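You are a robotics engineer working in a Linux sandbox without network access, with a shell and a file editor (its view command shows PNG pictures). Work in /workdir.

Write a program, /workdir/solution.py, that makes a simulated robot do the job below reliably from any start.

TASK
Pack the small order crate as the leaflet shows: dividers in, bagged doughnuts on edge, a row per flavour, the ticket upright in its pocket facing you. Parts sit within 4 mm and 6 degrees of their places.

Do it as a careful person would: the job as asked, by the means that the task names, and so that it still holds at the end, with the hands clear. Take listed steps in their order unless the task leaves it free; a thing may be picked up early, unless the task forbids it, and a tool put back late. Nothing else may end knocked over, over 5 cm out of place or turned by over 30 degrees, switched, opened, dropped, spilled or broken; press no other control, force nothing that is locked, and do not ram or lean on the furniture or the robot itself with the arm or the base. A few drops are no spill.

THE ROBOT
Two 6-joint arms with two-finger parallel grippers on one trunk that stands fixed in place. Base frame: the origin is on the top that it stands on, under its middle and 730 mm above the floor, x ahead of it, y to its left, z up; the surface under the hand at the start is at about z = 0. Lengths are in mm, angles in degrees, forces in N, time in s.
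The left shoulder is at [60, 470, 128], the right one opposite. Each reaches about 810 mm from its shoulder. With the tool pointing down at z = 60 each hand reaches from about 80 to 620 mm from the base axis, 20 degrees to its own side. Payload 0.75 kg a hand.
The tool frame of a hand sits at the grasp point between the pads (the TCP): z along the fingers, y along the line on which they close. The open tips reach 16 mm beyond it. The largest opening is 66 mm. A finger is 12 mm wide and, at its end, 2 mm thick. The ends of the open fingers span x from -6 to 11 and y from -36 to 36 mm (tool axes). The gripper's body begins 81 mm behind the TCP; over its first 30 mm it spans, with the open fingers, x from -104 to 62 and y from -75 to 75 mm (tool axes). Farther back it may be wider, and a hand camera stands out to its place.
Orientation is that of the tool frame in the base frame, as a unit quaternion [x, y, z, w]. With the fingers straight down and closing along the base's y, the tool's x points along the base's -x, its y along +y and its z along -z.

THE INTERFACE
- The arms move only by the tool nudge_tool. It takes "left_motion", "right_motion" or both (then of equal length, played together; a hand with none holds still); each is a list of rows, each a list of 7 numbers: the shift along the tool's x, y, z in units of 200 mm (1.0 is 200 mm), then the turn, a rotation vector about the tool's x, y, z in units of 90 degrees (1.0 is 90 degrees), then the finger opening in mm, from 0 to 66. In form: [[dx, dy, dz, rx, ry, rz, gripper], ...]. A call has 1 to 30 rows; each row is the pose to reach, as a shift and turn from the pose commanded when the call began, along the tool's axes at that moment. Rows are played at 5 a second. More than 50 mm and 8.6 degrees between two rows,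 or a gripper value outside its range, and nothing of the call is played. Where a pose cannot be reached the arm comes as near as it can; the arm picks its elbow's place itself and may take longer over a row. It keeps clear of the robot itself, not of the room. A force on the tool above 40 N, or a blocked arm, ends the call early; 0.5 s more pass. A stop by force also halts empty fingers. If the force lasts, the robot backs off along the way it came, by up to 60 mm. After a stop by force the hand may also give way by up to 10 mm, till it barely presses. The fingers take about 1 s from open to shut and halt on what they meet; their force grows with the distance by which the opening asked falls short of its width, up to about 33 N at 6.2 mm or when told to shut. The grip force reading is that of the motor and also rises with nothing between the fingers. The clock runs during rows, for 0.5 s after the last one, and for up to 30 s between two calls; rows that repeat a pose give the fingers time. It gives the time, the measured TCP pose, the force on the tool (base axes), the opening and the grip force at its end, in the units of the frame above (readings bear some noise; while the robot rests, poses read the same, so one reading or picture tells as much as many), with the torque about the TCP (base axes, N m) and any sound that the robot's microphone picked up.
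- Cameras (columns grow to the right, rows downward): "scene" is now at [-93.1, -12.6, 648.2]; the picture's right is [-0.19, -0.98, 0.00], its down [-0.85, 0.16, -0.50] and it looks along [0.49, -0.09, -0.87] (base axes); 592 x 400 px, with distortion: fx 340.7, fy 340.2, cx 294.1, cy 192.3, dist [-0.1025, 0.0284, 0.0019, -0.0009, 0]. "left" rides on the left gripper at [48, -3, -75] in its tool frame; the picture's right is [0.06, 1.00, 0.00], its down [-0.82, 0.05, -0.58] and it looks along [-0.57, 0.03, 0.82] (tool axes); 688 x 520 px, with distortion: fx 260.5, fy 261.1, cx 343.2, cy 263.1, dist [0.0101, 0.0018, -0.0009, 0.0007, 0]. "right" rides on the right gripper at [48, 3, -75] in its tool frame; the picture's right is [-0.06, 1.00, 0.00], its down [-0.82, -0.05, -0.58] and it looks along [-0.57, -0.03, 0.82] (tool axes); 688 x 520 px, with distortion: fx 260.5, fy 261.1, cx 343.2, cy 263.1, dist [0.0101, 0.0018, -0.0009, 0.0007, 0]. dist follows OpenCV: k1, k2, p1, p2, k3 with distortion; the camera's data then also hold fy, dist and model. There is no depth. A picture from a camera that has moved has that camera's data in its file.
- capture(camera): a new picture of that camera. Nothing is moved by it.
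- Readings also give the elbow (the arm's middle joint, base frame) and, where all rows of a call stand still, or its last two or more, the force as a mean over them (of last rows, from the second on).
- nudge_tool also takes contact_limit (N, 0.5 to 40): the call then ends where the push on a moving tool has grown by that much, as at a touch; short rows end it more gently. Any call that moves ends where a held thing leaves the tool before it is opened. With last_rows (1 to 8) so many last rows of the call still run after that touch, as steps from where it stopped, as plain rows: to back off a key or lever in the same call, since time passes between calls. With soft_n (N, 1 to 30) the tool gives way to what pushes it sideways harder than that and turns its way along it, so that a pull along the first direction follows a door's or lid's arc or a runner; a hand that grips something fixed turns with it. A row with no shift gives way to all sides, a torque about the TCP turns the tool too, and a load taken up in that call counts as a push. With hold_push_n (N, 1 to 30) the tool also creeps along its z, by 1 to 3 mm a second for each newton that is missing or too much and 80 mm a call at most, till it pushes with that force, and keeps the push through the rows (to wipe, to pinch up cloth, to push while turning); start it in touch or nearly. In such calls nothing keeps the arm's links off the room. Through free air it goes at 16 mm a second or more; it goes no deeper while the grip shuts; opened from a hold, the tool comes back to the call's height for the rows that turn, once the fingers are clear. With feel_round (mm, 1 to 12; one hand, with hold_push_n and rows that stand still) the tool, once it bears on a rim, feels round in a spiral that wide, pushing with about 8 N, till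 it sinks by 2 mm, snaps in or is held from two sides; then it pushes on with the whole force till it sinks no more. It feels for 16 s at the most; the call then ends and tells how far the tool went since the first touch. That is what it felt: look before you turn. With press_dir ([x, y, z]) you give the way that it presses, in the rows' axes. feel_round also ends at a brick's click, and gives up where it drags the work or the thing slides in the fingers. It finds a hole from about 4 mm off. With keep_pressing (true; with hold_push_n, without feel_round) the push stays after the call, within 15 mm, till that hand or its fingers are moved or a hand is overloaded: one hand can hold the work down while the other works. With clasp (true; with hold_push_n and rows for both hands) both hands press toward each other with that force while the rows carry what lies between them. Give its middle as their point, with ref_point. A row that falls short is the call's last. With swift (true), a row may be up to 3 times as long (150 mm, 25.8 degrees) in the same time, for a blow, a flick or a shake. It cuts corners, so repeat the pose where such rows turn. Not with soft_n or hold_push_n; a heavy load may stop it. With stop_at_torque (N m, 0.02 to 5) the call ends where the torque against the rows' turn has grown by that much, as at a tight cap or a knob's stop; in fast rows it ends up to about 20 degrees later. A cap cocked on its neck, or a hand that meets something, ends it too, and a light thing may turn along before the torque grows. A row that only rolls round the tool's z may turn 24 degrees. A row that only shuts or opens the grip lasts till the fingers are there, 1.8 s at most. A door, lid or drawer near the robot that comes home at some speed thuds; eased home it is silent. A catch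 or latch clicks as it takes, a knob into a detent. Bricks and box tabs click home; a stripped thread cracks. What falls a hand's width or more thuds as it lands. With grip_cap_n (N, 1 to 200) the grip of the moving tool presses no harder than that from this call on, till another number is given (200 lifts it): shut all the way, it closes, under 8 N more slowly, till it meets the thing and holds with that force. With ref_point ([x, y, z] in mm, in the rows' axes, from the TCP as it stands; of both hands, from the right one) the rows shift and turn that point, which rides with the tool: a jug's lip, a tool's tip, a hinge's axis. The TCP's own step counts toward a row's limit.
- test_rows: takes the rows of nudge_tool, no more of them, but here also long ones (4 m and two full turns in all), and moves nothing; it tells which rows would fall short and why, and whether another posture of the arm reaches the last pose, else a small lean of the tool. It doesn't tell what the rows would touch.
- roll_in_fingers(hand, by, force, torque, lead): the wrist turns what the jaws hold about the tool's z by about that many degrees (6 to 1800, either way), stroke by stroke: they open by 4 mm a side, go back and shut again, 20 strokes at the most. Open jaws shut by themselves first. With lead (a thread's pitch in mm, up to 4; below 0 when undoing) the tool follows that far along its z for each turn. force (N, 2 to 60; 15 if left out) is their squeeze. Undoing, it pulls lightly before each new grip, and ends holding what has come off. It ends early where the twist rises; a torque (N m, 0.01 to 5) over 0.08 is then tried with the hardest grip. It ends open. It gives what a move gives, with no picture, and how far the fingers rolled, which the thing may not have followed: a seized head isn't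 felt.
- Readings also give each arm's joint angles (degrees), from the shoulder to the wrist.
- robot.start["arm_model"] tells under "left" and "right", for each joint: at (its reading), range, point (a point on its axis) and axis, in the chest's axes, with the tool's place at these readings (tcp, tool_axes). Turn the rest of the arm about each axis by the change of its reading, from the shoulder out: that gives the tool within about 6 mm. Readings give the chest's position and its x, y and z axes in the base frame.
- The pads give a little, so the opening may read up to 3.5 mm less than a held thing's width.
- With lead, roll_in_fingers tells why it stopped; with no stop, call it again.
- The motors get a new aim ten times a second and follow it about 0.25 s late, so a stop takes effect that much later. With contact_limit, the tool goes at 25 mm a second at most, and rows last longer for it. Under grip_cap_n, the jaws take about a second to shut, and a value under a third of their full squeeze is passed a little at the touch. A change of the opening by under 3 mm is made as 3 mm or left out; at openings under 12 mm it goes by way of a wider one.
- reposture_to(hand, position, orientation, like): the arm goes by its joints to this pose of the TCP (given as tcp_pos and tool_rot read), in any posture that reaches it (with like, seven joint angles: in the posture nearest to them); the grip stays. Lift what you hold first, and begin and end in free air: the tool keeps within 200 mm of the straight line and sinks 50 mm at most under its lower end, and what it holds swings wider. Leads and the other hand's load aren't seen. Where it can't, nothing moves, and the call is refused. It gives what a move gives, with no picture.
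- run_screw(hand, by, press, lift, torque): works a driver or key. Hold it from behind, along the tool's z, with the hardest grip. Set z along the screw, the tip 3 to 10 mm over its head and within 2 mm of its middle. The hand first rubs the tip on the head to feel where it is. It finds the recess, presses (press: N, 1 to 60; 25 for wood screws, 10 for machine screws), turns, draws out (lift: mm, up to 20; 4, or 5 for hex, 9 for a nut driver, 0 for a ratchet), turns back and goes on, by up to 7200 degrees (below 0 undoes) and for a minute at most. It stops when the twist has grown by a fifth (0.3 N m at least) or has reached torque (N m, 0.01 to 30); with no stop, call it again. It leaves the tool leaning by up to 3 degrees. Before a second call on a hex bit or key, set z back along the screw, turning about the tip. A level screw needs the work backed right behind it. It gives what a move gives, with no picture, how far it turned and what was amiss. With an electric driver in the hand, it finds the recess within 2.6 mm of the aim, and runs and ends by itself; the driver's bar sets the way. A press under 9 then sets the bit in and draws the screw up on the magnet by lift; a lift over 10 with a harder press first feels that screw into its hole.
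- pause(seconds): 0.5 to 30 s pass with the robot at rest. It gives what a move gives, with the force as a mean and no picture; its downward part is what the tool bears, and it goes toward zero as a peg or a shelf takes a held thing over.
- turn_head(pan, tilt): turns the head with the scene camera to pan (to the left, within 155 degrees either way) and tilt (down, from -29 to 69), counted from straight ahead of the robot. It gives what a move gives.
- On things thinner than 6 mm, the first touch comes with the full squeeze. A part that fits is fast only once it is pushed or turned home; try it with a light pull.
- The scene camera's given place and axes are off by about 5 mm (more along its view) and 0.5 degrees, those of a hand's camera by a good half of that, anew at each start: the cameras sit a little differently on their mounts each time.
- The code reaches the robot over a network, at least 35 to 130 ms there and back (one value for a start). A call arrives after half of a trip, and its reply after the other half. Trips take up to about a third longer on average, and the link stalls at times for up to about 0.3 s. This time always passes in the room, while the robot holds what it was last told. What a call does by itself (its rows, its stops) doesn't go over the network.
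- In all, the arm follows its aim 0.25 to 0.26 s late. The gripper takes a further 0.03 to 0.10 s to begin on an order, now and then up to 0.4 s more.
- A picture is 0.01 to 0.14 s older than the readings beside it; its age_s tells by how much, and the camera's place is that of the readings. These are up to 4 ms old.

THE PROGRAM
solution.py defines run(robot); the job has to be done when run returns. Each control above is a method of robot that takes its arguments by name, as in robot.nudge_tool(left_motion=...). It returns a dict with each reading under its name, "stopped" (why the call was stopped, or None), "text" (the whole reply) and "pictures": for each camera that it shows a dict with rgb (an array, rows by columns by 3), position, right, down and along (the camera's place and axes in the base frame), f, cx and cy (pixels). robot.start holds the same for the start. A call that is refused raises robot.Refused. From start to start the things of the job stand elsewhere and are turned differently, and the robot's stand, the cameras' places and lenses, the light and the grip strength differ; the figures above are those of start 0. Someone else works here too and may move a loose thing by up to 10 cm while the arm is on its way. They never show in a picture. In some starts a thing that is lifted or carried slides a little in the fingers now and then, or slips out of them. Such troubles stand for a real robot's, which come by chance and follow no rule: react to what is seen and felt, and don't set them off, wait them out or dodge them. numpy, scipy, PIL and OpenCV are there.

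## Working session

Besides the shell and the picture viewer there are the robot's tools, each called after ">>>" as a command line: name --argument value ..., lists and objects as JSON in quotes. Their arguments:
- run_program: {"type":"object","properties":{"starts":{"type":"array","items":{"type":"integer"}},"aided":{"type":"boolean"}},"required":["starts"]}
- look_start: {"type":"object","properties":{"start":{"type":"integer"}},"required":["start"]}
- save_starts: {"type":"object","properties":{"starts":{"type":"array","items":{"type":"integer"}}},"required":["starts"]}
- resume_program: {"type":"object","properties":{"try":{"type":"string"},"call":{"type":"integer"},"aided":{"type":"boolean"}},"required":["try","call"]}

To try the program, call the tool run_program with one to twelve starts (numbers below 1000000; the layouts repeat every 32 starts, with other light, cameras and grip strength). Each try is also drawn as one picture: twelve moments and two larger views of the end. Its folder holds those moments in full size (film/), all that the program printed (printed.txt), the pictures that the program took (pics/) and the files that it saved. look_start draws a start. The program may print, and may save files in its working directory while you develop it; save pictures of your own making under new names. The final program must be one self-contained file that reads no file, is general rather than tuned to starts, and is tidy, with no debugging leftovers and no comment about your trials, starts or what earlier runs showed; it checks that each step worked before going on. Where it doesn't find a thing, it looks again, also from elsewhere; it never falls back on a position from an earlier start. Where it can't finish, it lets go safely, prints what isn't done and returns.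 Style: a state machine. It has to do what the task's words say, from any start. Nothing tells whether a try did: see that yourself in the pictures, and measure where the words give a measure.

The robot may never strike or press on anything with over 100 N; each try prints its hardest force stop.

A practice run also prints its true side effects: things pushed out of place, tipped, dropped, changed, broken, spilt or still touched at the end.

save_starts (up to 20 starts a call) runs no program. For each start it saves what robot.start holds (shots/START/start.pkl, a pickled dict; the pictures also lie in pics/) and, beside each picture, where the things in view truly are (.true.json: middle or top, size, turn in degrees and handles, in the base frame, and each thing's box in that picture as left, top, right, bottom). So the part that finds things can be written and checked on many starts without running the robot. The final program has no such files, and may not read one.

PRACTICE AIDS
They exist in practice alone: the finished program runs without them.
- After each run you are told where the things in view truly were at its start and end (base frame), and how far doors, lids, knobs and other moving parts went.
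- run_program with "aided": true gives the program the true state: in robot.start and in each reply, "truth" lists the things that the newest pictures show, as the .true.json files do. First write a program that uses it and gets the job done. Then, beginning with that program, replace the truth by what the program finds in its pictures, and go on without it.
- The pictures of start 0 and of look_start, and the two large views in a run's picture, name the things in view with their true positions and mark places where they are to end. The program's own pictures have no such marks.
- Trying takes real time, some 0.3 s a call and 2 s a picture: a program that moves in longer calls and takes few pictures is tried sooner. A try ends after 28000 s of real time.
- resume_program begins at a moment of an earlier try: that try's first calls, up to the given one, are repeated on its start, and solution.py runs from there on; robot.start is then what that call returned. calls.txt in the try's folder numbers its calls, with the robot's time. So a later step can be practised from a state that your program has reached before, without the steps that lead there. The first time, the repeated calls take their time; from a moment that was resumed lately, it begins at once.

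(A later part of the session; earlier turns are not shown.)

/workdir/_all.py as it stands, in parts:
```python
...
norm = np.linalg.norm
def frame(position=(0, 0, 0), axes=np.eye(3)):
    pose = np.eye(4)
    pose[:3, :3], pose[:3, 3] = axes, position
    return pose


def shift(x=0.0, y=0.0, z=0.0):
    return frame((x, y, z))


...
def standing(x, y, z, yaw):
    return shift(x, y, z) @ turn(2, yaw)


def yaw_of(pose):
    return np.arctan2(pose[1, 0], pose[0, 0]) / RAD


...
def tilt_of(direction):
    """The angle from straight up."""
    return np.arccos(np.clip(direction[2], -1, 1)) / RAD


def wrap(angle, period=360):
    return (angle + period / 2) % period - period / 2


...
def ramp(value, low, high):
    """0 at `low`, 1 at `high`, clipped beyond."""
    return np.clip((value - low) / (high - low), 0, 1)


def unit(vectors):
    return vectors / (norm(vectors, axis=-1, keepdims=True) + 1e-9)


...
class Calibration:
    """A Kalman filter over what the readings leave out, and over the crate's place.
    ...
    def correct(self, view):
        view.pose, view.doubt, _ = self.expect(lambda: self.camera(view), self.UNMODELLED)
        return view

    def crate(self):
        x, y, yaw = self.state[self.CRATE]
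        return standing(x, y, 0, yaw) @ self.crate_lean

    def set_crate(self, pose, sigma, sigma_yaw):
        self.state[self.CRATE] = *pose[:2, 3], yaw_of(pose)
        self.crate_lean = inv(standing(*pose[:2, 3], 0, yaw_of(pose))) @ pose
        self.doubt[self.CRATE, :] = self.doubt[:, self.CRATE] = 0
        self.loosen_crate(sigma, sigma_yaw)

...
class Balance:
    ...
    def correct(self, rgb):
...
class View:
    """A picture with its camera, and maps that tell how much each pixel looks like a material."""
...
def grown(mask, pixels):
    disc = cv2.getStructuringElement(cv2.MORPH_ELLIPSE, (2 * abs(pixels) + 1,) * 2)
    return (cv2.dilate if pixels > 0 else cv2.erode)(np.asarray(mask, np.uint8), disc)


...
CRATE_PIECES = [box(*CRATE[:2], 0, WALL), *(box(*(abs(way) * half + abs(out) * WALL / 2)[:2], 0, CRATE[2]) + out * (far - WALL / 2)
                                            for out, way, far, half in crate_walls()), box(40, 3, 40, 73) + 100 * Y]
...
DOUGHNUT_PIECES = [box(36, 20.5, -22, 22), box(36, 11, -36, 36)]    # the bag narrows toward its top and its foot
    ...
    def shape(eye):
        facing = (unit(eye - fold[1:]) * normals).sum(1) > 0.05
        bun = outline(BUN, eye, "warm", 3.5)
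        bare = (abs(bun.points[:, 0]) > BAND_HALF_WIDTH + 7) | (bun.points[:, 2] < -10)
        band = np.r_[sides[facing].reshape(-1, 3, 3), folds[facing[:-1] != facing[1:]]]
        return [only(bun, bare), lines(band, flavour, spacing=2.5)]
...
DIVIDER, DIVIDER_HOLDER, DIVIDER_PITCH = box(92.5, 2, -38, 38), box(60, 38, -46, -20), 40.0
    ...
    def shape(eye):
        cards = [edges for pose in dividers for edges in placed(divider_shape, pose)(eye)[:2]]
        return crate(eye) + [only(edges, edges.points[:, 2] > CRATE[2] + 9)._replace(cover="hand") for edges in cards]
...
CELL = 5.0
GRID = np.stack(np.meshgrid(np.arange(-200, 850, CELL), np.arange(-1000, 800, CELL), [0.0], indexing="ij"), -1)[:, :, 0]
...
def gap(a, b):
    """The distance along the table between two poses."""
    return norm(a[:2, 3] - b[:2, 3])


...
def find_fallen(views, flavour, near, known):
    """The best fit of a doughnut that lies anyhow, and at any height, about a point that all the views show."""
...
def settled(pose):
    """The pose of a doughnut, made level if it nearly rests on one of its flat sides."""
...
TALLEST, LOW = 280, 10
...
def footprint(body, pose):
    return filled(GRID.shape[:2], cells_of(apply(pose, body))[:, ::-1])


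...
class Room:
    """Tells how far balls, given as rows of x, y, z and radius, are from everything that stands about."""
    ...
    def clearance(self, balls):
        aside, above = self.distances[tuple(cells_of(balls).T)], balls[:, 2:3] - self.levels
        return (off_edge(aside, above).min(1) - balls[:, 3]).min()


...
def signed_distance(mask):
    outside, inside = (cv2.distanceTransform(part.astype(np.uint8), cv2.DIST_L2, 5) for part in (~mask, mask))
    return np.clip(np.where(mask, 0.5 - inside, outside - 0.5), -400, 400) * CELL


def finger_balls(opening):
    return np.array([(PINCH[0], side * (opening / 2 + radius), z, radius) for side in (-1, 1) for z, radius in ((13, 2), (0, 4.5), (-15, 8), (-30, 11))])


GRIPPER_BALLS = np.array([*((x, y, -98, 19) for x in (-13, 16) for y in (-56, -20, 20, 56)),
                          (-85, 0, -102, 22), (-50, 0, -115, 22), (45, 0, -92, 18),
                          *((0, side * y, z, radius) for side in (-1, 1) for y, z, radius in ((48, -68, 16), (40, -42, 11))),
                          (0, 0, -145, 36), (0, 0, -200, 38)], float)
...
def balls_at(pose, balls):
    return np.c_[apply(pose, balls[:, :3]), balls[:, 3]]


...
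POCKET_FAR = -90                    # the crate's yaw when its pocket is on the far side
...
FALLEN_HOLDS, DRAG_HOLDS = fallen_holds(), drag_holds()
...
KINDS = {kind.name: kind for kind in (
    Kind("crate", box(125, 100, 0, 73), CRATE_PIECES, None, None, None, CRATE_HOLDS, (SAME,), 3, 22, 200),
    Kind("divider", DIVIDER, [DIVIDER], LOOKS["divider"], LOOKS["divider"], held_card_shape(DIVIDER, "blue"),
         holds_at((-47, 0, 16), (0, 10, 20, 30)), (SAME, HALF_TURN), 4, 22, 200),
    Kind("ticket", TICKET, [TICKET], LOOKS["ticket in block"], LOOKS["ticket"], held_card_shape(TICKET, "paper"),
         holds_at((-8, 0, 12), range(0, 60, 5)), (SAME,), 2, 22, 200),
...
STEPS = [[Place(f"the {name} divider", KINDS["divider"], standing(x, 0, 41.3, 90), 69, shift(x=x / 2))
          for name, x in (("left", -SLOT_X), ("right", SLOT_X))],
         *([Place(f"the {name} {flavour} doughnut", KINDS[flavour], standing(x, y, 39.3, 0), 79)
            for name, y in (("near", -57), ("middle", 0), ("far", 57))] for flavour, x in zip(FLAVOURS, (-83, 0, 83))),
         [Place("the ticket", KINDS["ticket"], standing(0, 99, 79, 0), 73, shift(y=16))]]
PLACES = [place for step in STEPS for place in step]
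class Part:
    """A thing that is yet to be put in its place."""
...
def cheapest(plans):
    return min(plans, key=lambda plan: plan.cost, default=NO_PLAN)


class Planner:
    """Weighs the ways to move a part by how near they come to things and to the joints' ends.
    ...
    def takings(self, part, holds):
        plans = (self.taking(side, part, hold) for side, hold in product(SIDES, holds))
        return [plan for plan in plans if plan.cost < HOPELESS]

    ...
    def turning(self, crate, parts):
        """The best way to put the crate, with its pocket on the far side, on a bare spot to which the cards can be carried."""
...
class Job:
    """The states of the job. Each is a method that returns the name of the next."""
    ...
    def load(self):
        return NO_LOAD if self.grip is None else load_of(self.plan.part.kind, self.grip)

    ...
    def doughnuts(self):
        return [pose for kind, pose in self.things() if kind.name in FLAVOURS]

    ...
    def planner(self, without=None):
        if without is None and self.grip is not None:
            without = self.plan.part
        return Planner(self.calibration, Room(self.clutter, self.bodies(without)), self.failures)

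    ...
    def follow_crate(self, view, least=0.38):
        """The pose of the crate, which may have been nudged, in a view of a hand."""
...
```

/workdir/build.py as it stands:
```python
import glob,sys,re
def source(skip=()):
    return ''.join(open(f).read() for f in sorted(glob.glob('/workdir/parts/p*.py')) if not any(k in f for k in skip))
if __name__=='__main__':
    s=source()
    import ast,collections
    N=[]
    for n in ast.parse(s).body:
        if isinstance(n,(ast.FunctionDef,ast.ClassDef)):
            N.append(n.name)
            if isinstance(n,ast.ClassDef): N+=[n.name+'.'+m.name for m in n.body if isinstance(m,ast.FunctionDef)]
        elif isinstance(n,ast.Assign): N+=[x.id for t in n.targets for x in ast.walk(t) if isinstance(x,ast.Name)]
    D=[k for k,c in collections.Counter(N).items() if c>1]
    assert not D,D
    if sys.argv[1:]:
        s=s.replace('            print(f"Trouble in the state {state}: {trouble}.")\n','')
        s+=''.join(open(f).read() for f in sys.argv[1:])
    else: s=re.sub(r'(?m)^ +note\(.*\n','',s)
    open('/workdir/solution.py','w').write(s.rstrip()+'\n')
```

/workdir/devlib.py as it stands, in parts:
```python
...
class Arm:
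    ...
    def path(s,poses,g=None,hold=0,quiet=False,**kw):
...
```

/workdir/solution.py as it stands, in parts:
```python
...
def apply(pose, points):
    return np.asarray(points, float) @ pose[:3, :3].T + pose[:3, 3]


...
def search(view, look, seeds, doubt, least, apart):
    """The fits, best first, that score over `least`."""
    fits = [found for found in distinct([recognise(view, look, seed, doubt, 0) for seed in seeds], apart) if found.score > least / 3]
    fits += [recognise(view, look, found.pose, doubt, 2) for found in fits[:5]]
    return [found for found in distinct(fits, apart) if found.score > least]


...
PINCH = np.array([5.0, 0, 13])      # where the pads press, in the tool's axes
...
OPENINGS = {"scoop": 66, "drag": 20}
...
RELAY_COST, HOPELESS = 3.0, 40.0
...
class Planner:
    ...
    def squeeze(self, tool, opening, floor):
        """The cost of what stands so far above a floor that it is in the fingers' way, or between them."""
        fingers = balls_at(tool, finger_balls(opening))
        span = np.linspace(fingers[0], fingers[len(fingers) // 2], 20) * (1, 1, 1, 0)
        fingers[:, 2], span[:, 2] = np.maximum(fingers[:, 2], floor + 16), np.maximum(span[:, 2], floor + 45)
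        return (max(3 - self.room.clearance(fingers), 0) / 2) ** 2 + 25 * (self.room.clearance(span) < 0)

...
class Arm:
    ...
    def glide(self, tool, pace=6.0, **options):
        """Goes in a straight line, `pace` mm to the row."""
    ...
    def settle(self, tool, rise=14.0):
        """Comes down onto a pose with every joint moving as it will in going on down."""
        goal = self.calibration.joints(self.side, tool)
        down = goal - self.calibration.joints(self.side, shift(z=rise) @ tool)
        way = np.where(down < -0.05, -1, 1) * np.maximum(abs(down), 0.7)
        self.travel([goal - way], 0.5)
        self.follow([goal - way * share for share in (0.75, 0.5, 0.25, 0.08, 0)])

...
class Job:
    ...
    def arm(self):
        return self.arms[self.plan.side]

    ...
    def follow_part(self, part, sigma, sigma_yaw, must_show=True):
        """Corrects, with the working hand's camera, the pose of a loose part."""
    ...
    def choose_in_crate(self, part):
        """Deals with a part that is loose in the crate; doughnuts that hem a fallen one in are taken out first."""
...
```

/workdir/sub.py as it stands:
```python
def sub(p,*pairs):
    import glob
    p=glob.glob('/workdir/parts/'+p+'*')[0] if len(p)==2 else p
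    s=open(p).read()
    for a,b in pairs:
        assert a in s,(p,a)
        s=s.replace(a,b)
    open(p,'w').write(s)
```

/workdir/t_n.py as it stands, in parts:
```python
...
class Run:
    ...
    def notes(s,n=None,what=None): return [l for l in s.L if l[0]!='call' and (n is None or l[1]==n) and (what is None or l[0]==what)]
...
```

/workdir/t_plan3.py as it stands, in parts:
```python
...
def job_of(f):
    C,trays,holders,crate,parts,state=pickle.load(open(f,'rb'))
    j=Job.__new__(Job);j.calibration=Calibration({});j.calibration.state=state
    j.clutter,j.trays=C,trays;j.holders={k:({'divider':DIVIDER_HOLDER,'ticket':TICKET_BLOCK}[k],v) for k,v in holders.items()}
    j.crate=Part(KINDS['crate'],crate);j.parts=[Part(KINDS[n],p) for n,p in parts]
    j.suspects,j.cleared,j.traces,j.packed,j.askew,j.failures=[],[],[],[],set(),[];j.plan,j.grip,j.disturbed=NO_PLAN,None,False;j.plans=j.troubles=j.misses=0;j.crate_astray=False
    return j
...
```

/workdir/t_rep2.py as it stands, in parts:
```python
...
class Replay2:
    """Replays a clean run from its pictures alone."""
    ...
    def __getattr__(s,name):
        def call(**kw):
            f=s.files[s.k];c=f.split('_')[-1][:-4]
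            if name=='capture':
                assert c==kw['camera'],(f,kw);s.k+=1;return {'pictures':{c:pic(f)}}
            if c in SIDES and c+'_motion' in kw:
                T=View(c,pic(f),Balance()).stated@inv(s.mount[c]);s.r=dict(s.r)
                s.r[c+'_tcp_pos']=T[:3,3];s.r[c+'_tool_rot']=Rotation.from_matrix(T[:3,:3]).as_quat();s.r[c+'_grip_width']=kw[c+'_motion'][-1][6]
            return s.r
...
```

View /workdir/pics/a.png

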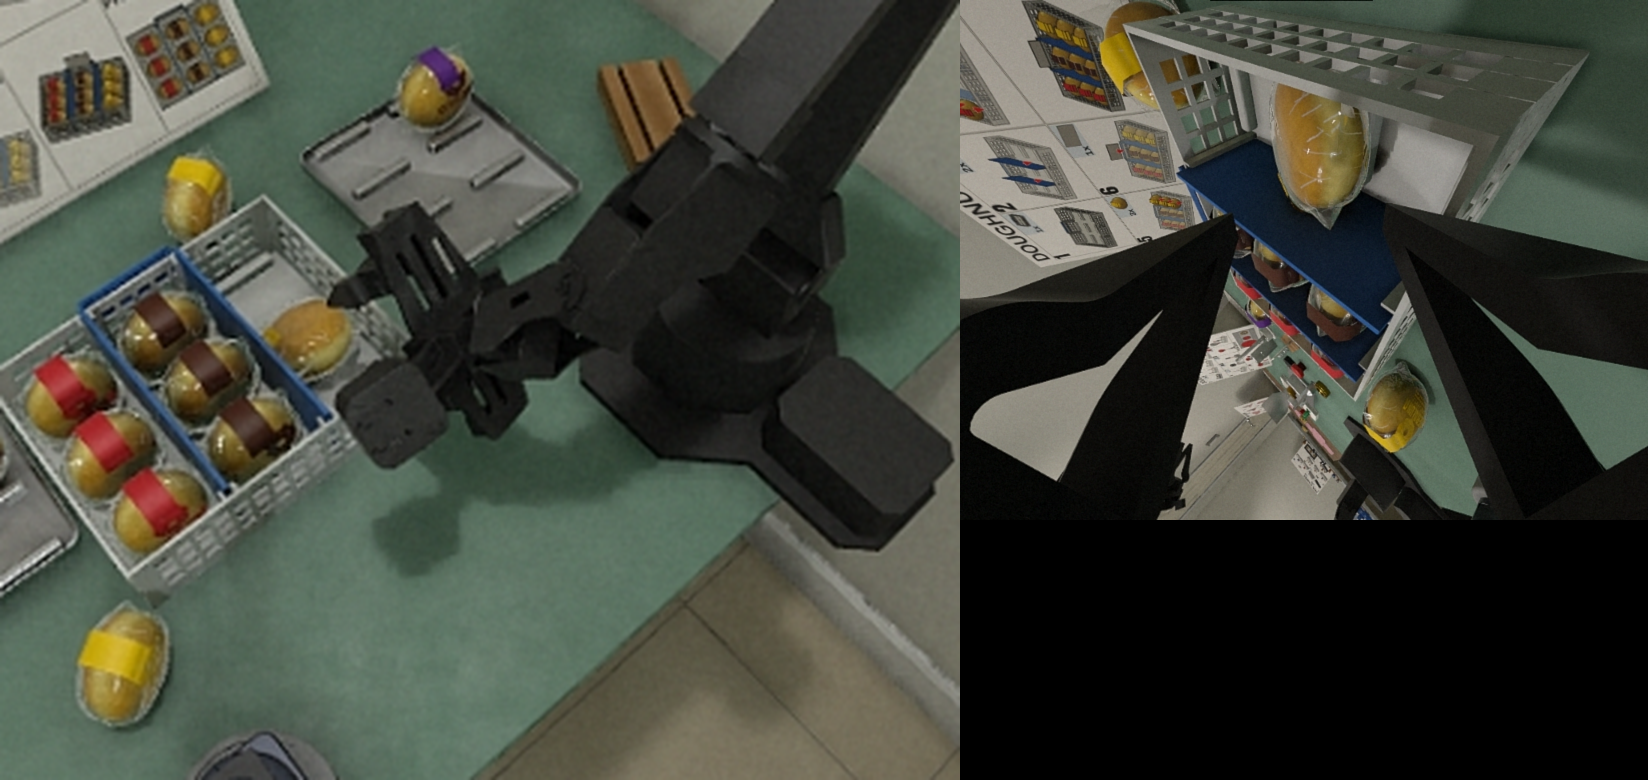

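```bash
cd /workdir && export OMP_NUM_THREADS=1 OPENBLAS_NUM_THREADS=1; sed -i "s/=T\[:3,3\];/=T[:3,3].tolist();/; s/as_quat();/as_quat().tolist();/" t_rep2.py && python t_rep2.py 065_start388 2>&1 | tail -12
```

```text
[ 372.52 -135.97] 173.66828843371042 [(array([338.06,  72.85]), np.float64(89.70687322256481)), (array([ 373.06, -377.37]), np.float64(100.26019712657889))] [('str', 504.0, 103.0), ('str', 108.0, -60.0), ('str', 358.0, -331.0), ('cho', 160.0, -166.0), ('cho', 159.0, 42.0), ('cho', 136.0, -308.0), ('pin', 376.0, -420.0), ('pin', 357.0, 269.0), ('pin', 301.0, -341.0), ('blu', 329.0, 39.0), ('blu', 430.0, -404.0), ('div', 262.0, -573.0), ('div', 245.0, -537.0), ('tic', 283.0, 263.0)]
57.81842840101266 [[  0.   1.   0. 120.]
 [ -1.   0.   0. 210.]
 [  0.   0.   1.   0.]
 [  0.   0.   0.   1.]]
```

View /workdir/pics/a.png

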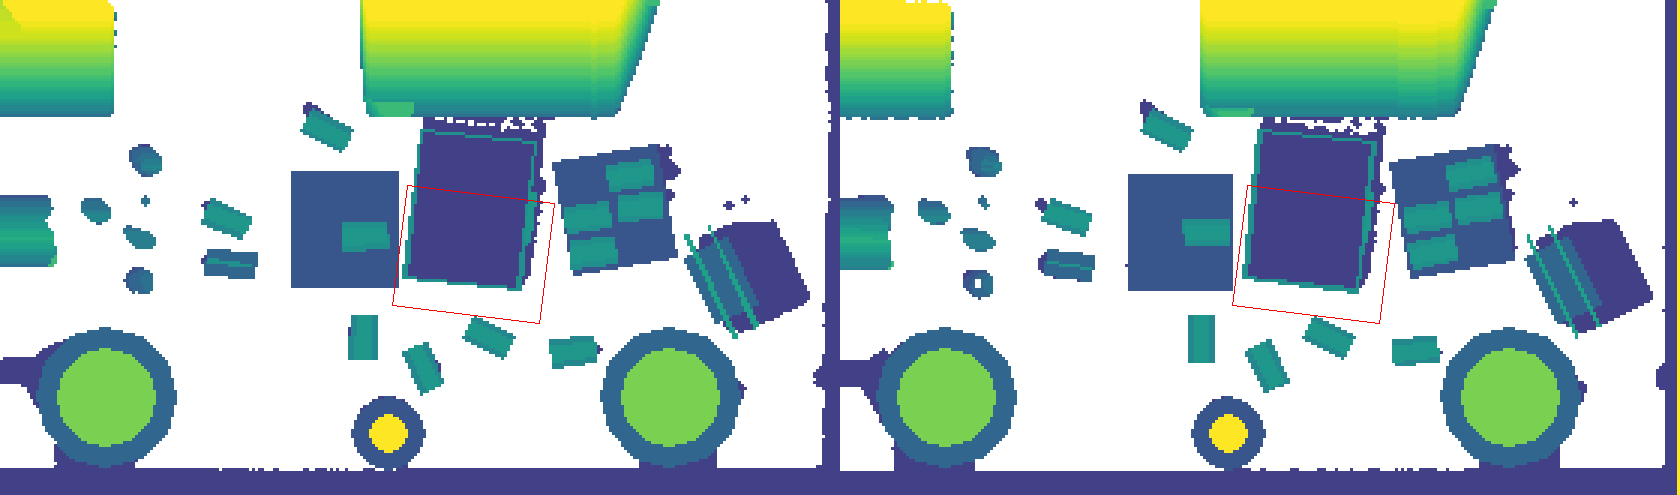

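```bash
cd /workdir && export OMP_NUM_THREADS=1 OPENBLAS_NUM_THREADS=1; grep -n "^TRAY\b\|^TRAY \|^CRATE\b\|^CRATE,\|^CRATE " parts/*.py; cat > t_spot.py <<'EOF'
from t_plan3 import *
for f in ['worlds/065_start388.pkl']+glob.glob('worlds/051_start196*'):
    j=job_of(f);P=j.planner(j.crate);crate=j.crate
    hidden = footprint(crate.kind.body, crate.pose) | footprint(crate.kind.body, shift(x=35) @ crate.pose)
    bare = P.room.heights <= LOW * grown(hidden, 3)
    for yaw in range(-102,-77,3):
        oc = footprint(crate.kind.body, standing(*GRID[30, 30], yaw))[:61, :61].astype(np.uint8)
        space = cv2.erode(signed_distance(~bare), oc); space[norm(GRID-(300,-140,0),axis=-1)>120]=-99
        k=np.unravel_index(space.argmax(),space.shape)
        print(yaw,'fine',space.max().round(1),GRID[k][:2],(space>0).sum(),'coarse',space[::2,::2].max().round(1))
    print()
EOF
python t_spot.py
```

```text
parts/p4_shapes.py:4:CRATE = np.array([125.0, 96.5, 69.0])     # half length, half width, height
parts/p4_shapes.py:111:TRAY = box(86, 95, 4, 16)
-102 fine -7.5 [ 290. -150.] 0 coarse -7.5
-99 fine -2.5 [ 295. -150.] 0 coarse -2.5
-96 fine -2.5 [ 295. -155.] 0 coarse -2.5
-93 fine -2.5 [ 295. -155.] 0 coarse -2.5
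-90 fine -2.5 [ 295. -160.] 0 coarse -2.5
-87 fine -2.5 [ 295. -165.] 0 coarse -2.5
-84 fine -2.5 [ 295. -155.] 0 coarse -2.5
-81 fine -2.5 [ 300. -170.] 0 coarse -2.5
-78 fine -2.5 [ 300. -165.] 0 coarse -2.5

-102 fine -7.5 [ 290. -145.] 0 coarse -7.5
-99 fine -2.5 [ 295. -145.] 0 coarse -2.5
-96 fine -2.5 [ 295. -150.] 0 coarse -2.5
-93 fine 2.5 [ 300. -145.] 2 coarse 2.5
-90 fine -2.5 [ 295. -155.] 0 coarse -2.5
-87 fine -2.5 [ 295. -160.] 0 coarse -2.5
-84 fine -2.5 [ 295. -155.] 0 coarse -2.5
-81 fine -2.5 [ 295. -145.] 0 coarse -2.5
-78 fine -2.5 [ 300. -165.] 0 coarse -2.5
```

```bash
cd /workdir && export OMP_NUM_THREADS=1 OPENBLAS_NUM_THREADS=1; sed -n '/    def set_down/,/    def align/p' parts/p8_job.py; cat > /tmp/e.py <<'EOF'
from sub import sub
sub('p6',('''        spots = {}
        for yaw in (POCKET_FAR, POCKET_FAR - 7, POCKET_FAR + 7):
            outline_cells = footprint(crate.kind.body, standing(*GRID[30, 30], yaw))[:61, :61].astype(np.uint8)
            space = cv2.erode(signed_distance(~bare), outline_cells)[::2, ::2]
            rank = 7 * ramp(space, 25, 0) ** 2 + (norm(GRID[::2, ::2] - (250, -40, 0), axis=-1) / 150) ** 2 + abs(yaw - POCKET_FAR) / 10
            spots.update({(*spot, yaw): cost for spot, cost in zip(GRID[::2, ::2][rank < 7], rank[rank < 7])})
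''','''        distance = cv2.GaussianBlur(signed_distance(~bare), (0, 0), 1) + CELL    # footprints are rounded outward
        spots = {}
        for yaw in (POCKET_FAR, POCKET_FAR - 7, POCKET_FAR + 7):
            space = cv2.erode(distance, footprint(crate.kind.body, standing(*GRID[30, 30], yaw))[:61, :61].astype(np.uint8))
            rank = 10 * ramp(space, 30, 0) ** 2 + (norm(GRID - (250, -40, 0), axis=-1) / 150) ** 2 + abs(yaw - POCKET_FAR) / 10
            spots.update({(*spot, yaw): cost for spot, cost in zip(GRID[rank < 10], rank[rank < 10])})
'''),
('''            if len(plans) < 25 and all(norm(np.subtract(spot, other)) > 25 for other in plans):
''','''            if len(plans) == 80 or spots[spot] > cheapest(plans.values()).cost:
                break
            if all(norm(np.subtract(spot, other)) > 25 for other in plans):
'''))
EOF
PYTHONPATH=. python /tmp/e.py && python build.py && cat > t_spot.py <<'EOF'
from t_plan3 import *
def one(f):
    j=job_of(f)
    if abs(wrap(yaw_of(j.crate.pose)-POCKET_FAR))<15: return ''
    t=time.process_time();p=j.planner(j.crate).turning(j.crate,j.parts)
    return '%2d %s %s(%.1f) %d,%d,%d %.0fs |'%(int(f.split('start')[1][:-4])%32,f[7:10],p.side[0],p.cost,*p.goal[:2,3],yaw_of(p.goal),time.process_time()-t)
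if __name__=='__main__':
    F=sorted(glob.glob('worlds/*.pkl'),key=lambda f:int(f.split('start')[1][:-4])%32)
    with Pool(2) as p:
        for o in p.imap(one,F):
            if o: print(o,flush=True)
EOF
timeout 550 python t_spot.py | paste - - -
```

```text
    def set_down(self):
        part, goal, arm = self.plan.part, self.plan.goal, self.arm
        self.go_to(arm.side, self.above(goal @ self.grip, rise_of(part.kind, goal)))
        if not self.holding():
            raise Trouble(f"the {part.kind.name} has left the fingers")
        if self.plan.hold.state == "scoop":
            self.grip = scooped(self.plan.hold, arm.width)
        elif part is not self.crate and self.plan.hold.square:
            self.follow_grip(self.look(arm.side))
        note(self, "carried", None, None)
        if part.kind.name in CARD_PLAY:
            self.find_slot(goal)
        else:
            arm.glide(shift(z=25) @ goal @ self.grip, 10)
            arm.lower(shift(z=-1) @ goal @ self.grip, 4)
        arm.rest()
        righted, part.pose = part.fallen, levelled(arm.tool @ inv(self.grip), goal)
        arm.grip(66 if righted else part.kind.opening)
        self.grip = None
        self.withdraw(rise_of(part.kind, goal), unit(Z - righted * arm.tool[:3, 2]))
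        if righted:
            self.lose_track(part.pose)
        if part is self.crate:
            self.crate_astray = goal[2, 3] > 0
            self.calibration.set_crate(part.pose, 5, 3)
            self.follow_crate(self.view_crate(arm.side))
        return "choose"

    def align(self):
 0 044 r(2.1) 355,-70,-90 0s |	 0 049 r(2.2) 355,-70,-90 1s |	 1 051 l(0.2) 265,-20,-90 0s |
 3 044 r(3.0) 260,-175,-90 1s |	 3 049 r(4.0) 270,-150,-90 0s |	 4 051 r(8.6) 300,-140,-90 1s |
 4 065 r(8.8) 300,-150,-90 1s |	 5 044 r(1.4) 295,-65,-90 1s |	 5 049 r(1.4) 295,-60,-90 1s |
 5 036 r(1.4) 295,-65,-90 1s |	 9 044 r(1.0) 200,-120,-90 1s |	10 051 l(0.4) 290,-25,-90 0s |
14 044 r(1.0) 220,-5,-90 1s |	17 046 l(3.0) 220,-40,-90 0s |	18 046 r(4.2) 285,-190,-90 0s |
18 049 r(3.9) 280,-190,-90 0s |	20 049 r(2.9) 190,-65,-90 1s |	20 047 r(3.3) 190,-70,-90 1s |
20 044 r(4.8) 175,-70,-90 1s |	21 051 l(0.2) 250,-15,-90 1s |	21 043 l(0.2) 250,-15,-90 1s |
23 049 r(8.4) 250,-250,-90 1s |	23 043 r(8.6) 250,-250,-90 1s |	24 051 l(4.8) 205,-5,-90 0s |
24 034 r(4.3) 205,-10,-90 1s |	27 034 r(0.3) 220,-65,-90 0s |	27 051 r(0.3) 220,-70,-90 0s |
31 034 r(0.9) 285,-65,-90 1s |		
```

>>> save_starts --starts '[387]'

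```text
shots/387: start.pkl, pics/000_scene.true.json, pics/000_right.true.json, pics/000_left.true.json
```

```bash
cd /workdir && export OMP_NUM_THREADS=1 OPENBLAS_NUM_THREADS=1; cat > /tmp/e.py <<'EOF'
from sub import sub
sub('p6',('''def far_side(hold):
''','''def way_in(part, hold):
    """The two poses through which the open fingers come to a hold, down along the part's faces."""
    is_crate, tool = part.kind.name == "crate", part.pose @ hold.tool
    up = part.pose[:3, 2] if is_crate else unit(Z - part.pose[2, 1] * part.pose[:3, 1])
    return frame(25 * up) @ tool @ shift(z=-25), frame((30 + 10 * is_crate) * up) @ tool


def far_side(hold):
'''))
EOF
PYTHONPATH=. python /tmp/e.py && python build.py && cat > t_387.py <<'EOF'
from t_rep2 import *
from t_plan3 import job_of
def world():
    f='/tmp/w387.pkl'
    if not os.path.exists(f):
        job=Job(Replay2('065_start387'));st='start'
        while st!='choose': st=getattr(job,st)()
        pickle.dump((job.clutter,job.trays,{k:v[1] for k,v in job.holders.items()},job.crate.pose,[(p.kind.name,p.pose) for p in job.parts],job.calibration.state),open('worlds/065_start387.pkl','wb'))
        job.calibration.set_crate(standing(263,-140,0,-89),8,3);job.packed=PLACES[:8];job.parts=[]
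        V=[job.calibration.correct(View('right',pic(f'runs/065_start387/pics/{n}_right.png'),job.balances['right'])) for n in (406,408,410)]
        for v in V: job.follow_crate(v,0.2)
        V=[job.calibration.correct(v) for v in V]
        fit=find_fallen(V,'pineapple',np.array([253,-223,50.]),job.doughnuts());print(fit.score)
        pickle.dump((job.crate.pose,settled(fit.pose),job.calibration.state),open(f,'wb'))
    j=job_of('worlds/065_start387.pkl');j.crate.pose,pose,j.calibration.state=pickle.load(open(f,'rb'))
    j.packed=PLACES[:8];part=Part(KINDS['pineapple'],pose);j.parts=[p for p in j.parts if p.kind.name in('pineapple','blueberry','ticket')]+[part]
    return j,part
G=np.r_[GRIPPER_BALLS, finger_balls(56)]
def show(P,part,p):
    B=np.concatenate([balls_at(t,G) for t in way_in(part,p.hold)])
    return '%s %s %.1f steep %.0f final %.0f way %s'%(p.side,p.hold.state,p.cost,tilt_of(-(part.pose@p.hold.tool)[:3,2]),P.room.clearance(balls_at(part.pose@p.hold.tool,G)),[round(P.room.clearance(B+(0,0,r,0))) for r in (0,5,10,15,20,30,40)])
if __name__=='__main__':
    j,part=world();print(j.crate.pose[:2,3],part.pose.round(2));P=j.planner(part)
    for p in sorted(P.takings(part,FALLEN_HOLDS),key=lambda p:p.cost)[:14]: print(show(P,part,p))
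EOF
python t_387.py
```

```text
0.3737949265311625
[ 247.55 -165.68] [[  -0.86    0.51    0.01  236.44]
 [   0.05    0.06    1.   -245.94]
 [   0.51    0.86   -0.08   32.3 ]
 [   0.      0.      0.      1.  ]]
right scoop 17.7 steep 20 final 6 way [-4, 0, 3, 4, 8, 17, 23]
right scoop 18.0 steep 6 final 23 way [10, 10, 11, 13, 17, 25, 34]
right scoop 18.0 steep 6 final 17 way [10, 10, 11, 13, 16, 25, 34]
right grasp 19.9 steep 48 final -14 way [-10, -10, -10, -10, -10, -1, 8]
right grasp 20.1 steep 48 final -14 way [-10, -10, -10, -10, -10, -1, 9]
right grasp 20.1 steep 48 final -14 way [-10, -10, -10, -10, -10, -1, 8]
right grasp 20.5 steep 48 final -8 way [-10, -10, -10, -10, -10, -1, 9]
right grasp 20.5 steep 51 final -14 way [-10, -10, -10, -10, -10, -2, 8]
right grasp 20.6 steep 51 final -8 way [-10, -10, -10, -10, -10, -2, 8]
right grasp 21.9 steep 51 final -8 way [-10, -10, -10, -10, -10, -2, 8]
right grasp 24.6 steep 51 final -13 way [-10, -10, -10, -10, -10, -2, 8]
right scoop 26.6 steep 12 final 24 way [18, 21, 24, 28, 32, 40, 45]
right scoop 26.6 steep 12 final 19 way [18, 20, 24, 28, 31, 35, 41]
right scoop 30.4 steep 52 final -7 way [-2, -2, -2, -2, -2, -2, 2]
```

```bash
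cd /workdir && export OMP_NUM_THREADS=1 OPENBLAS_NUM_THREADS=1; cat > t_wayin.py <<'EOF'
from t_rep import *
from multiprocessing import Pool
def leeway(P,part,hold):
    tools=[part.pose@hold.tool,*(way_in(part,hold) if hold.state=='grasp' else [])]
    return P.room.clearance(np.concatenate([balls_at(t,GRIPPER_BALLS) for t in tools]))
def one(d):
    out=[];crate=None
    try: L=pickle.load(open(d+'/log.pkl','rb'))
    except Exception: return out
    N=open(d+'/notes.txt').read().split('\n')
    for l in L:
        if l[0]=='crate' and l[2]!='scene' and l[5][3]>0.38: crate=l[3]@l[5][0];crate=standing(*crate[:2,3],0,yaw_of(crate))
        if l[0]=='examine' and l[6][2]>0.2 and crate is not None:
            part=Part(KINDS[l[3]],settled(l[6][0]))
            if not part.fallen or gap(part.pose,crate)>230: continue
            bodies=[(b,crate) for b in CRATE_PIECES]+[(DIVIDER,crate@p.pose) for p in STEPS[0]]+[(b,p) for p in l[5] for b in DOUGHNUT_PIECES]
            P=Planner(Calibration({}),Room(np.zeros(GRID.shape[:2]),bodies),[])
            T=[(p,leeway(P,part,p.hold)) for p in P.takings(part,FALLEN_HOLDS)]
            if not T: continue
            a=min(T,key=lambda t:t[0].cost);f=lambda t:t[0].cost+20*ramp(t[1],0,-10);b=min(T,key=f)
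            i=[k for k,x in enumerate(N) if x.startswith('[%d] examine'%l[1])][0]
            ev=[x.split('] ',1)[1] for x in N[i+1:i+25] if any(w in x for w in('] plan','] grasp','] scoop','TROUBLE'))]
            ev=[('P:'+[w for w in ('grasp','scoop','drag') if w in e][0]) if e.startswith('plan') else e[:44] for e in ev][:3]
            out.append((a[1],'%s old %s %.0f lee %.0f -> new %s %.0f lee %.0f | %s'%(d[5:],a[0].hold.state,a[0].cost,a[1],b[0].hold.state,f(b),b[1],ev)))
    return out
if __name__=='__main__':
    D=[d for d in sorted(glob.glob('runs/0[3-6]*_start*')) if os.path.exists(d+'/log.pkl')]
    with Pool(2) as p: R=sum(p.map(one,D,1),[])
    print(len(R),'fallen near or in the crate')
    for c,o in sorted(R):
        if c<4: print(o)
EOF
timeout 570 python t_wayin.py | cut -c1-200
```

```text
multiprocessing.pool.RemoteTraceback: 
"""
Traceback (most recent call last):
  File "/workdir/t_wayin.py", line 22, in one
    ev=[x.split('] ',1)[1] for x in N[i+1:i+25] if any(w in x for w in('] plan','] grasp','] scoop','TROUBLE'))]
        ~~~~~~~~~~~~~~~^^^
IndexError: list index out of range
"""

The above exception was the direct cause of the following exception:

Traceback (most recent call last):
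  File "/workdir/t_wayin.py", line 28, in <module>
    with Pool(2) as p: R=sum(p.map(one,D,1),[])
                             ~~~~~^^^^^^^^^
IndexError: list index out of range
```

```bash
cd /workdir && export OMP_NUM_THREADS=1 OPENBLAS_NUM_THREADS=1; sed -i "s/x.split('\] ',1)\[1\]/x.split('] ',1)[-1]/; s/('P:'+\[w for w in ('grasp','scoop','drag') if w in e\]\[0\])/('P:'+''.join(w for w in ('grasp','scoop','drag') if w in e))/" t_wayin.py; timeout 570 python t_wayin.py 2>&1 | tail -40 | cut -c1-200
```

```text
87 fallen near or in the crate
047_start20 old grasp 40 lee -14 -> new grasp 60 lee -14 | ['P:grasp', 'grasp 50.4', 'TROUBLE set_down: the strawberry has left th']
035_start11 old grasp 18 lee -6 -> new scoop 25 lee 12 | ['P:grasp', 'grasp 45.9', 'P:grasp']
047_start20 old scoop 26 lee -6 -> new scoop 39 lee -6 | ['P:grasp', 'grasp 46.9', 'TROUBLE set_down: the strawberry has left th']
035_start11 old grasp 16 lee -4 -> new scoop 18 lee 13 | ['P:grasp', 'TROUBLE grasp: the fingers landed on the str', 'P:grasp']
047_start20 old scoop 39 lee -2 -> new scoop 43 lee -2 | ['P:drag', 'P:scoop', 'scoop 61.2']
047_start20 old grasp 11 lee -1 -> new grasp 12 lee -1 | ['P:scoop', 'TROUBLE scoop: the strawberry is not where i', 'P:scoop']
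048_start25 old grasp 6 lee 0 -> new grasp 6 lee 0 | ['P:grasp', 'TROUBLE grasp: the strawberry is not where i', 'P:grasp']
```

```bash
cd /workdir && export OMP_NUM_THREADS=1 OPENBLAS_NUM_THREADS=1; python - <<'EOF'
s=open('t_wayin.py').read()
a=s.index('def leeway');b=s.index('def one')
s=s[:a]+'''def leeway(P,part,hold):
    if hold.state!='grasp': return 0
    B=np.concatenate([balls_at(t,np.r_[GRIPPER_BALLS,finger_balls(56)]) for t in way_in(part,hold)])
    return -next((r for r in range(0,45,5) if P.room.clearance(B+(0,0,r,0))>0),45)
'''+s[b:]
s=s.replace('20*ramp(t[1],0,-10)','(t[1]/11)**2').replace('if c<4','if c<0')
open('t_wayin.py','w').write(s)
EOF
timeout 570 python t_wayin.py 2>&1 | tail -40 | cut -c1-180
```

```text
87 fallen near or in the crate
047_start20 old grasp 11 lee -45 -> new scoop 19 lee 0 | ['P:scoop', 'TROUBLE scoop: the strawberry is not where i', 'P:scoop']
047_start20 old grasp 40 lee -45 -> new grasp 57 lee -45 | ['P:grasp', 'grasp 50.4', 'TROUBLE set_down: the strawberry has left th']
047_start20 old grasp 9 lee -10 -> new grasp 9 lee 0 | ['P:scoop', 'TROUBLE approach: the strawberry is not wher', 'P:grasp']
035_start11 old grasp 18 lee -5 -> new grasp 18 lee -5 | ['P:grasp', 'grasp 45.9', 'P:grasp']
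```

```bash
cd /workdir && export OMP_NUM_THREADS=1 OPENBLAS_NUM_THREADS=1; cat > /tmp/e.py <<'EOF'
from sub import sub
sub('p6',('''    def distrust(self, side, tool):
''','''    def hurdle(self, part, hold):
        """How far the way in to a fallen doughnut must be raised for the tilted gripper to pass over what stands about."""
        if not part.fallen or hold.state != "grasp":
            return 0
        gripper = np.r_[GRIPPER_BALLS, finger_balls(part.kind.opening)]
        balls = np.concatenate([balls_at(tool, gripper) for tool in way_in(part, hold)])
        return next((rise for rise in range(0, 45, 5) if self.room.clearance(balls + (0, 0, rise, 0)) > 0), 45)

    def distrust(self, side, tool):
'''),
('''            cost += 15 * (hold.state == "drag" and part.foot > 50)
            cost += (steepness / 40) ** 2 + self.squeeze(tool, OPENINGS.get(hold.state, 46), part.foot) if steepness < 55 else np.inf
''','''            cost += 15 * (hold.state == "drag" and part.foot > 50)
            cost += (steepness / 40) ** 2 + self.squeeze(tool, OPENINGS.get(hold.state, 46), part.foot) if steepness < 55 else np.inf
            cost += (self.hurdle(part, hold) / 14) ** 2 if cost < HOPELESS else 0
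'''))
sub('p8',('''        part, hold, arm = self.plan.part, self.plan.hold, self.arm
        tips = apply(part.pose @ hold.tool, [(PINCH[0], side * (part.kind.opening / 2 + 6), -4) for side in (-1, 1)])
        up = part.pose[:3, 2] if part is self.crate else unit(Z - part.pose[2, 1] * part.pose[:3, 1])
        if self.planner(part).room.clearance(np.c_[tips, (6, 6)]) < 6:
            arm.opening = min(part.kind.opening, part.kind.width + 8)
        arm.glide(frame(25 * up) @ part.pose @ hold.tool @ shift(z=-25), 12)
        self.follow_part(part, 2, 3, must_show=not part.fallen)
        arm.settle(frame((30 + 10 * (part is self.crate)) * up) @ part.pose @ hold.tool)
''','''        part, hold, arm = self.plan.part, self.plan.hold, self.arm
        planner = self.planner(part)
        tips = apply(part.pose @ hold.tool, [(PINCH[0], side * (part.kind.opening / 2 + 6), -4) for side in (-1, 1)])
        if planner.room.clearance(np.c_[tips, (6, 6)]) < 6:
            arm.opening = min(part.kind.opening, part.kind.width + 8)
        raised = shift(z=planner.hurdle(part, hold))
        arm.glide(raised @ way_in(part, hold)[0], 12)
        self.follow_part(part, 2, 3, must_show=not part.fallen)
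        arm.settle(raised @ way_in(part, hold)[1])
'''))
EOF
PYTHONPATH=. python /tmp/e.py && python build.py && python - <<'EOF'
from t_387 import *
j,part=world();P=j.planner(part)
for p in sorted(P.takings(part,FALLEN_HOLDS),key=lambda p:p.cost)[:8]: print(show(P,part,p),P.hurdle(part,p.hold))
p=j.choose_in_crate(part);print(p.hold.state,p.cost)
EOF
diff solution_065.py solution.py | grep -c '^[<>]'; grep -n -E "note\(|truth" solution.py; N=25 timeout 500 python t_plan3.py 3 4 14 20 23 24 | cut -c1-150
```

```text
right scoop 17.7 steep 20 final 6 way [-4, 0, 3, 4, 8, 17, 23] 0
right scoop 18.0 steep 6 final 23 way [10, 10, 11, 13, 17, 25, 34] 0
right scoop 18.0 steep 6 final 17 way [10, 10, 11, 13, 16, 25, 34] 0
right grasp 26.1 steep 48 final -14 way [-10, -10, -10, -10, -10, -1, 8] 35
right grasp 26.3 steep 48 final -14 way [-10, -10, -10, -10, -10, -1, 9] 35
right grasp 26.4 steep 48 final -14 way [-10, -10, -10, -10, -10, -1, 8] 35
right scoop 26.6 steep 12 final 24 way [18, 21, 24, 28, 32, 40, 45] 0
right scoop 26.6 steep 12 final 19 way [18, 20, 24, 28, 31, 35, 41] 0
scoop 22.778024744391615
37
 3 044 r>C260,-175,-90 r r r l l r l r> r r r r l
 3 065 r>C260,-165,-90 r r r l r r l r> r r r r l
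 3 049 r>(4)C270,-150,-90 r r r l l r l r> r r r r l
 4 051 r>(9)C300,-140,-90 r r r r l r r r r r l> r l
 4 065 r>(9)C300,-150,-90 r r r r l r r r r r l> r l
14 044 r>C220,-5,-90 r r l l r l l r r r l l
20 049 r>C190,-65,-90 r r l l r l l r r r l l
20 047 r>C190,-70,-90 r r l l r r l l r r l l
20 044 r>(5)C175,-70,-90 r r l r l r l l r r l l
23 049 r>(8)C250,-250,-90 r r r r r r r r r r r> r r
23 043 r>(9)C250,-250,-90 r r r r r r r r r r r r
24 051 l>(5)C205,-5,-90 r r l l r r l l r r l l
24 034 r>(4)C205,-10,-90 r r l l r l l r r r l l
```

```bash
cd /workdir && cp -r parts parts_v11 && cp solution.py solution_067.py
```

```text
(no output)
```

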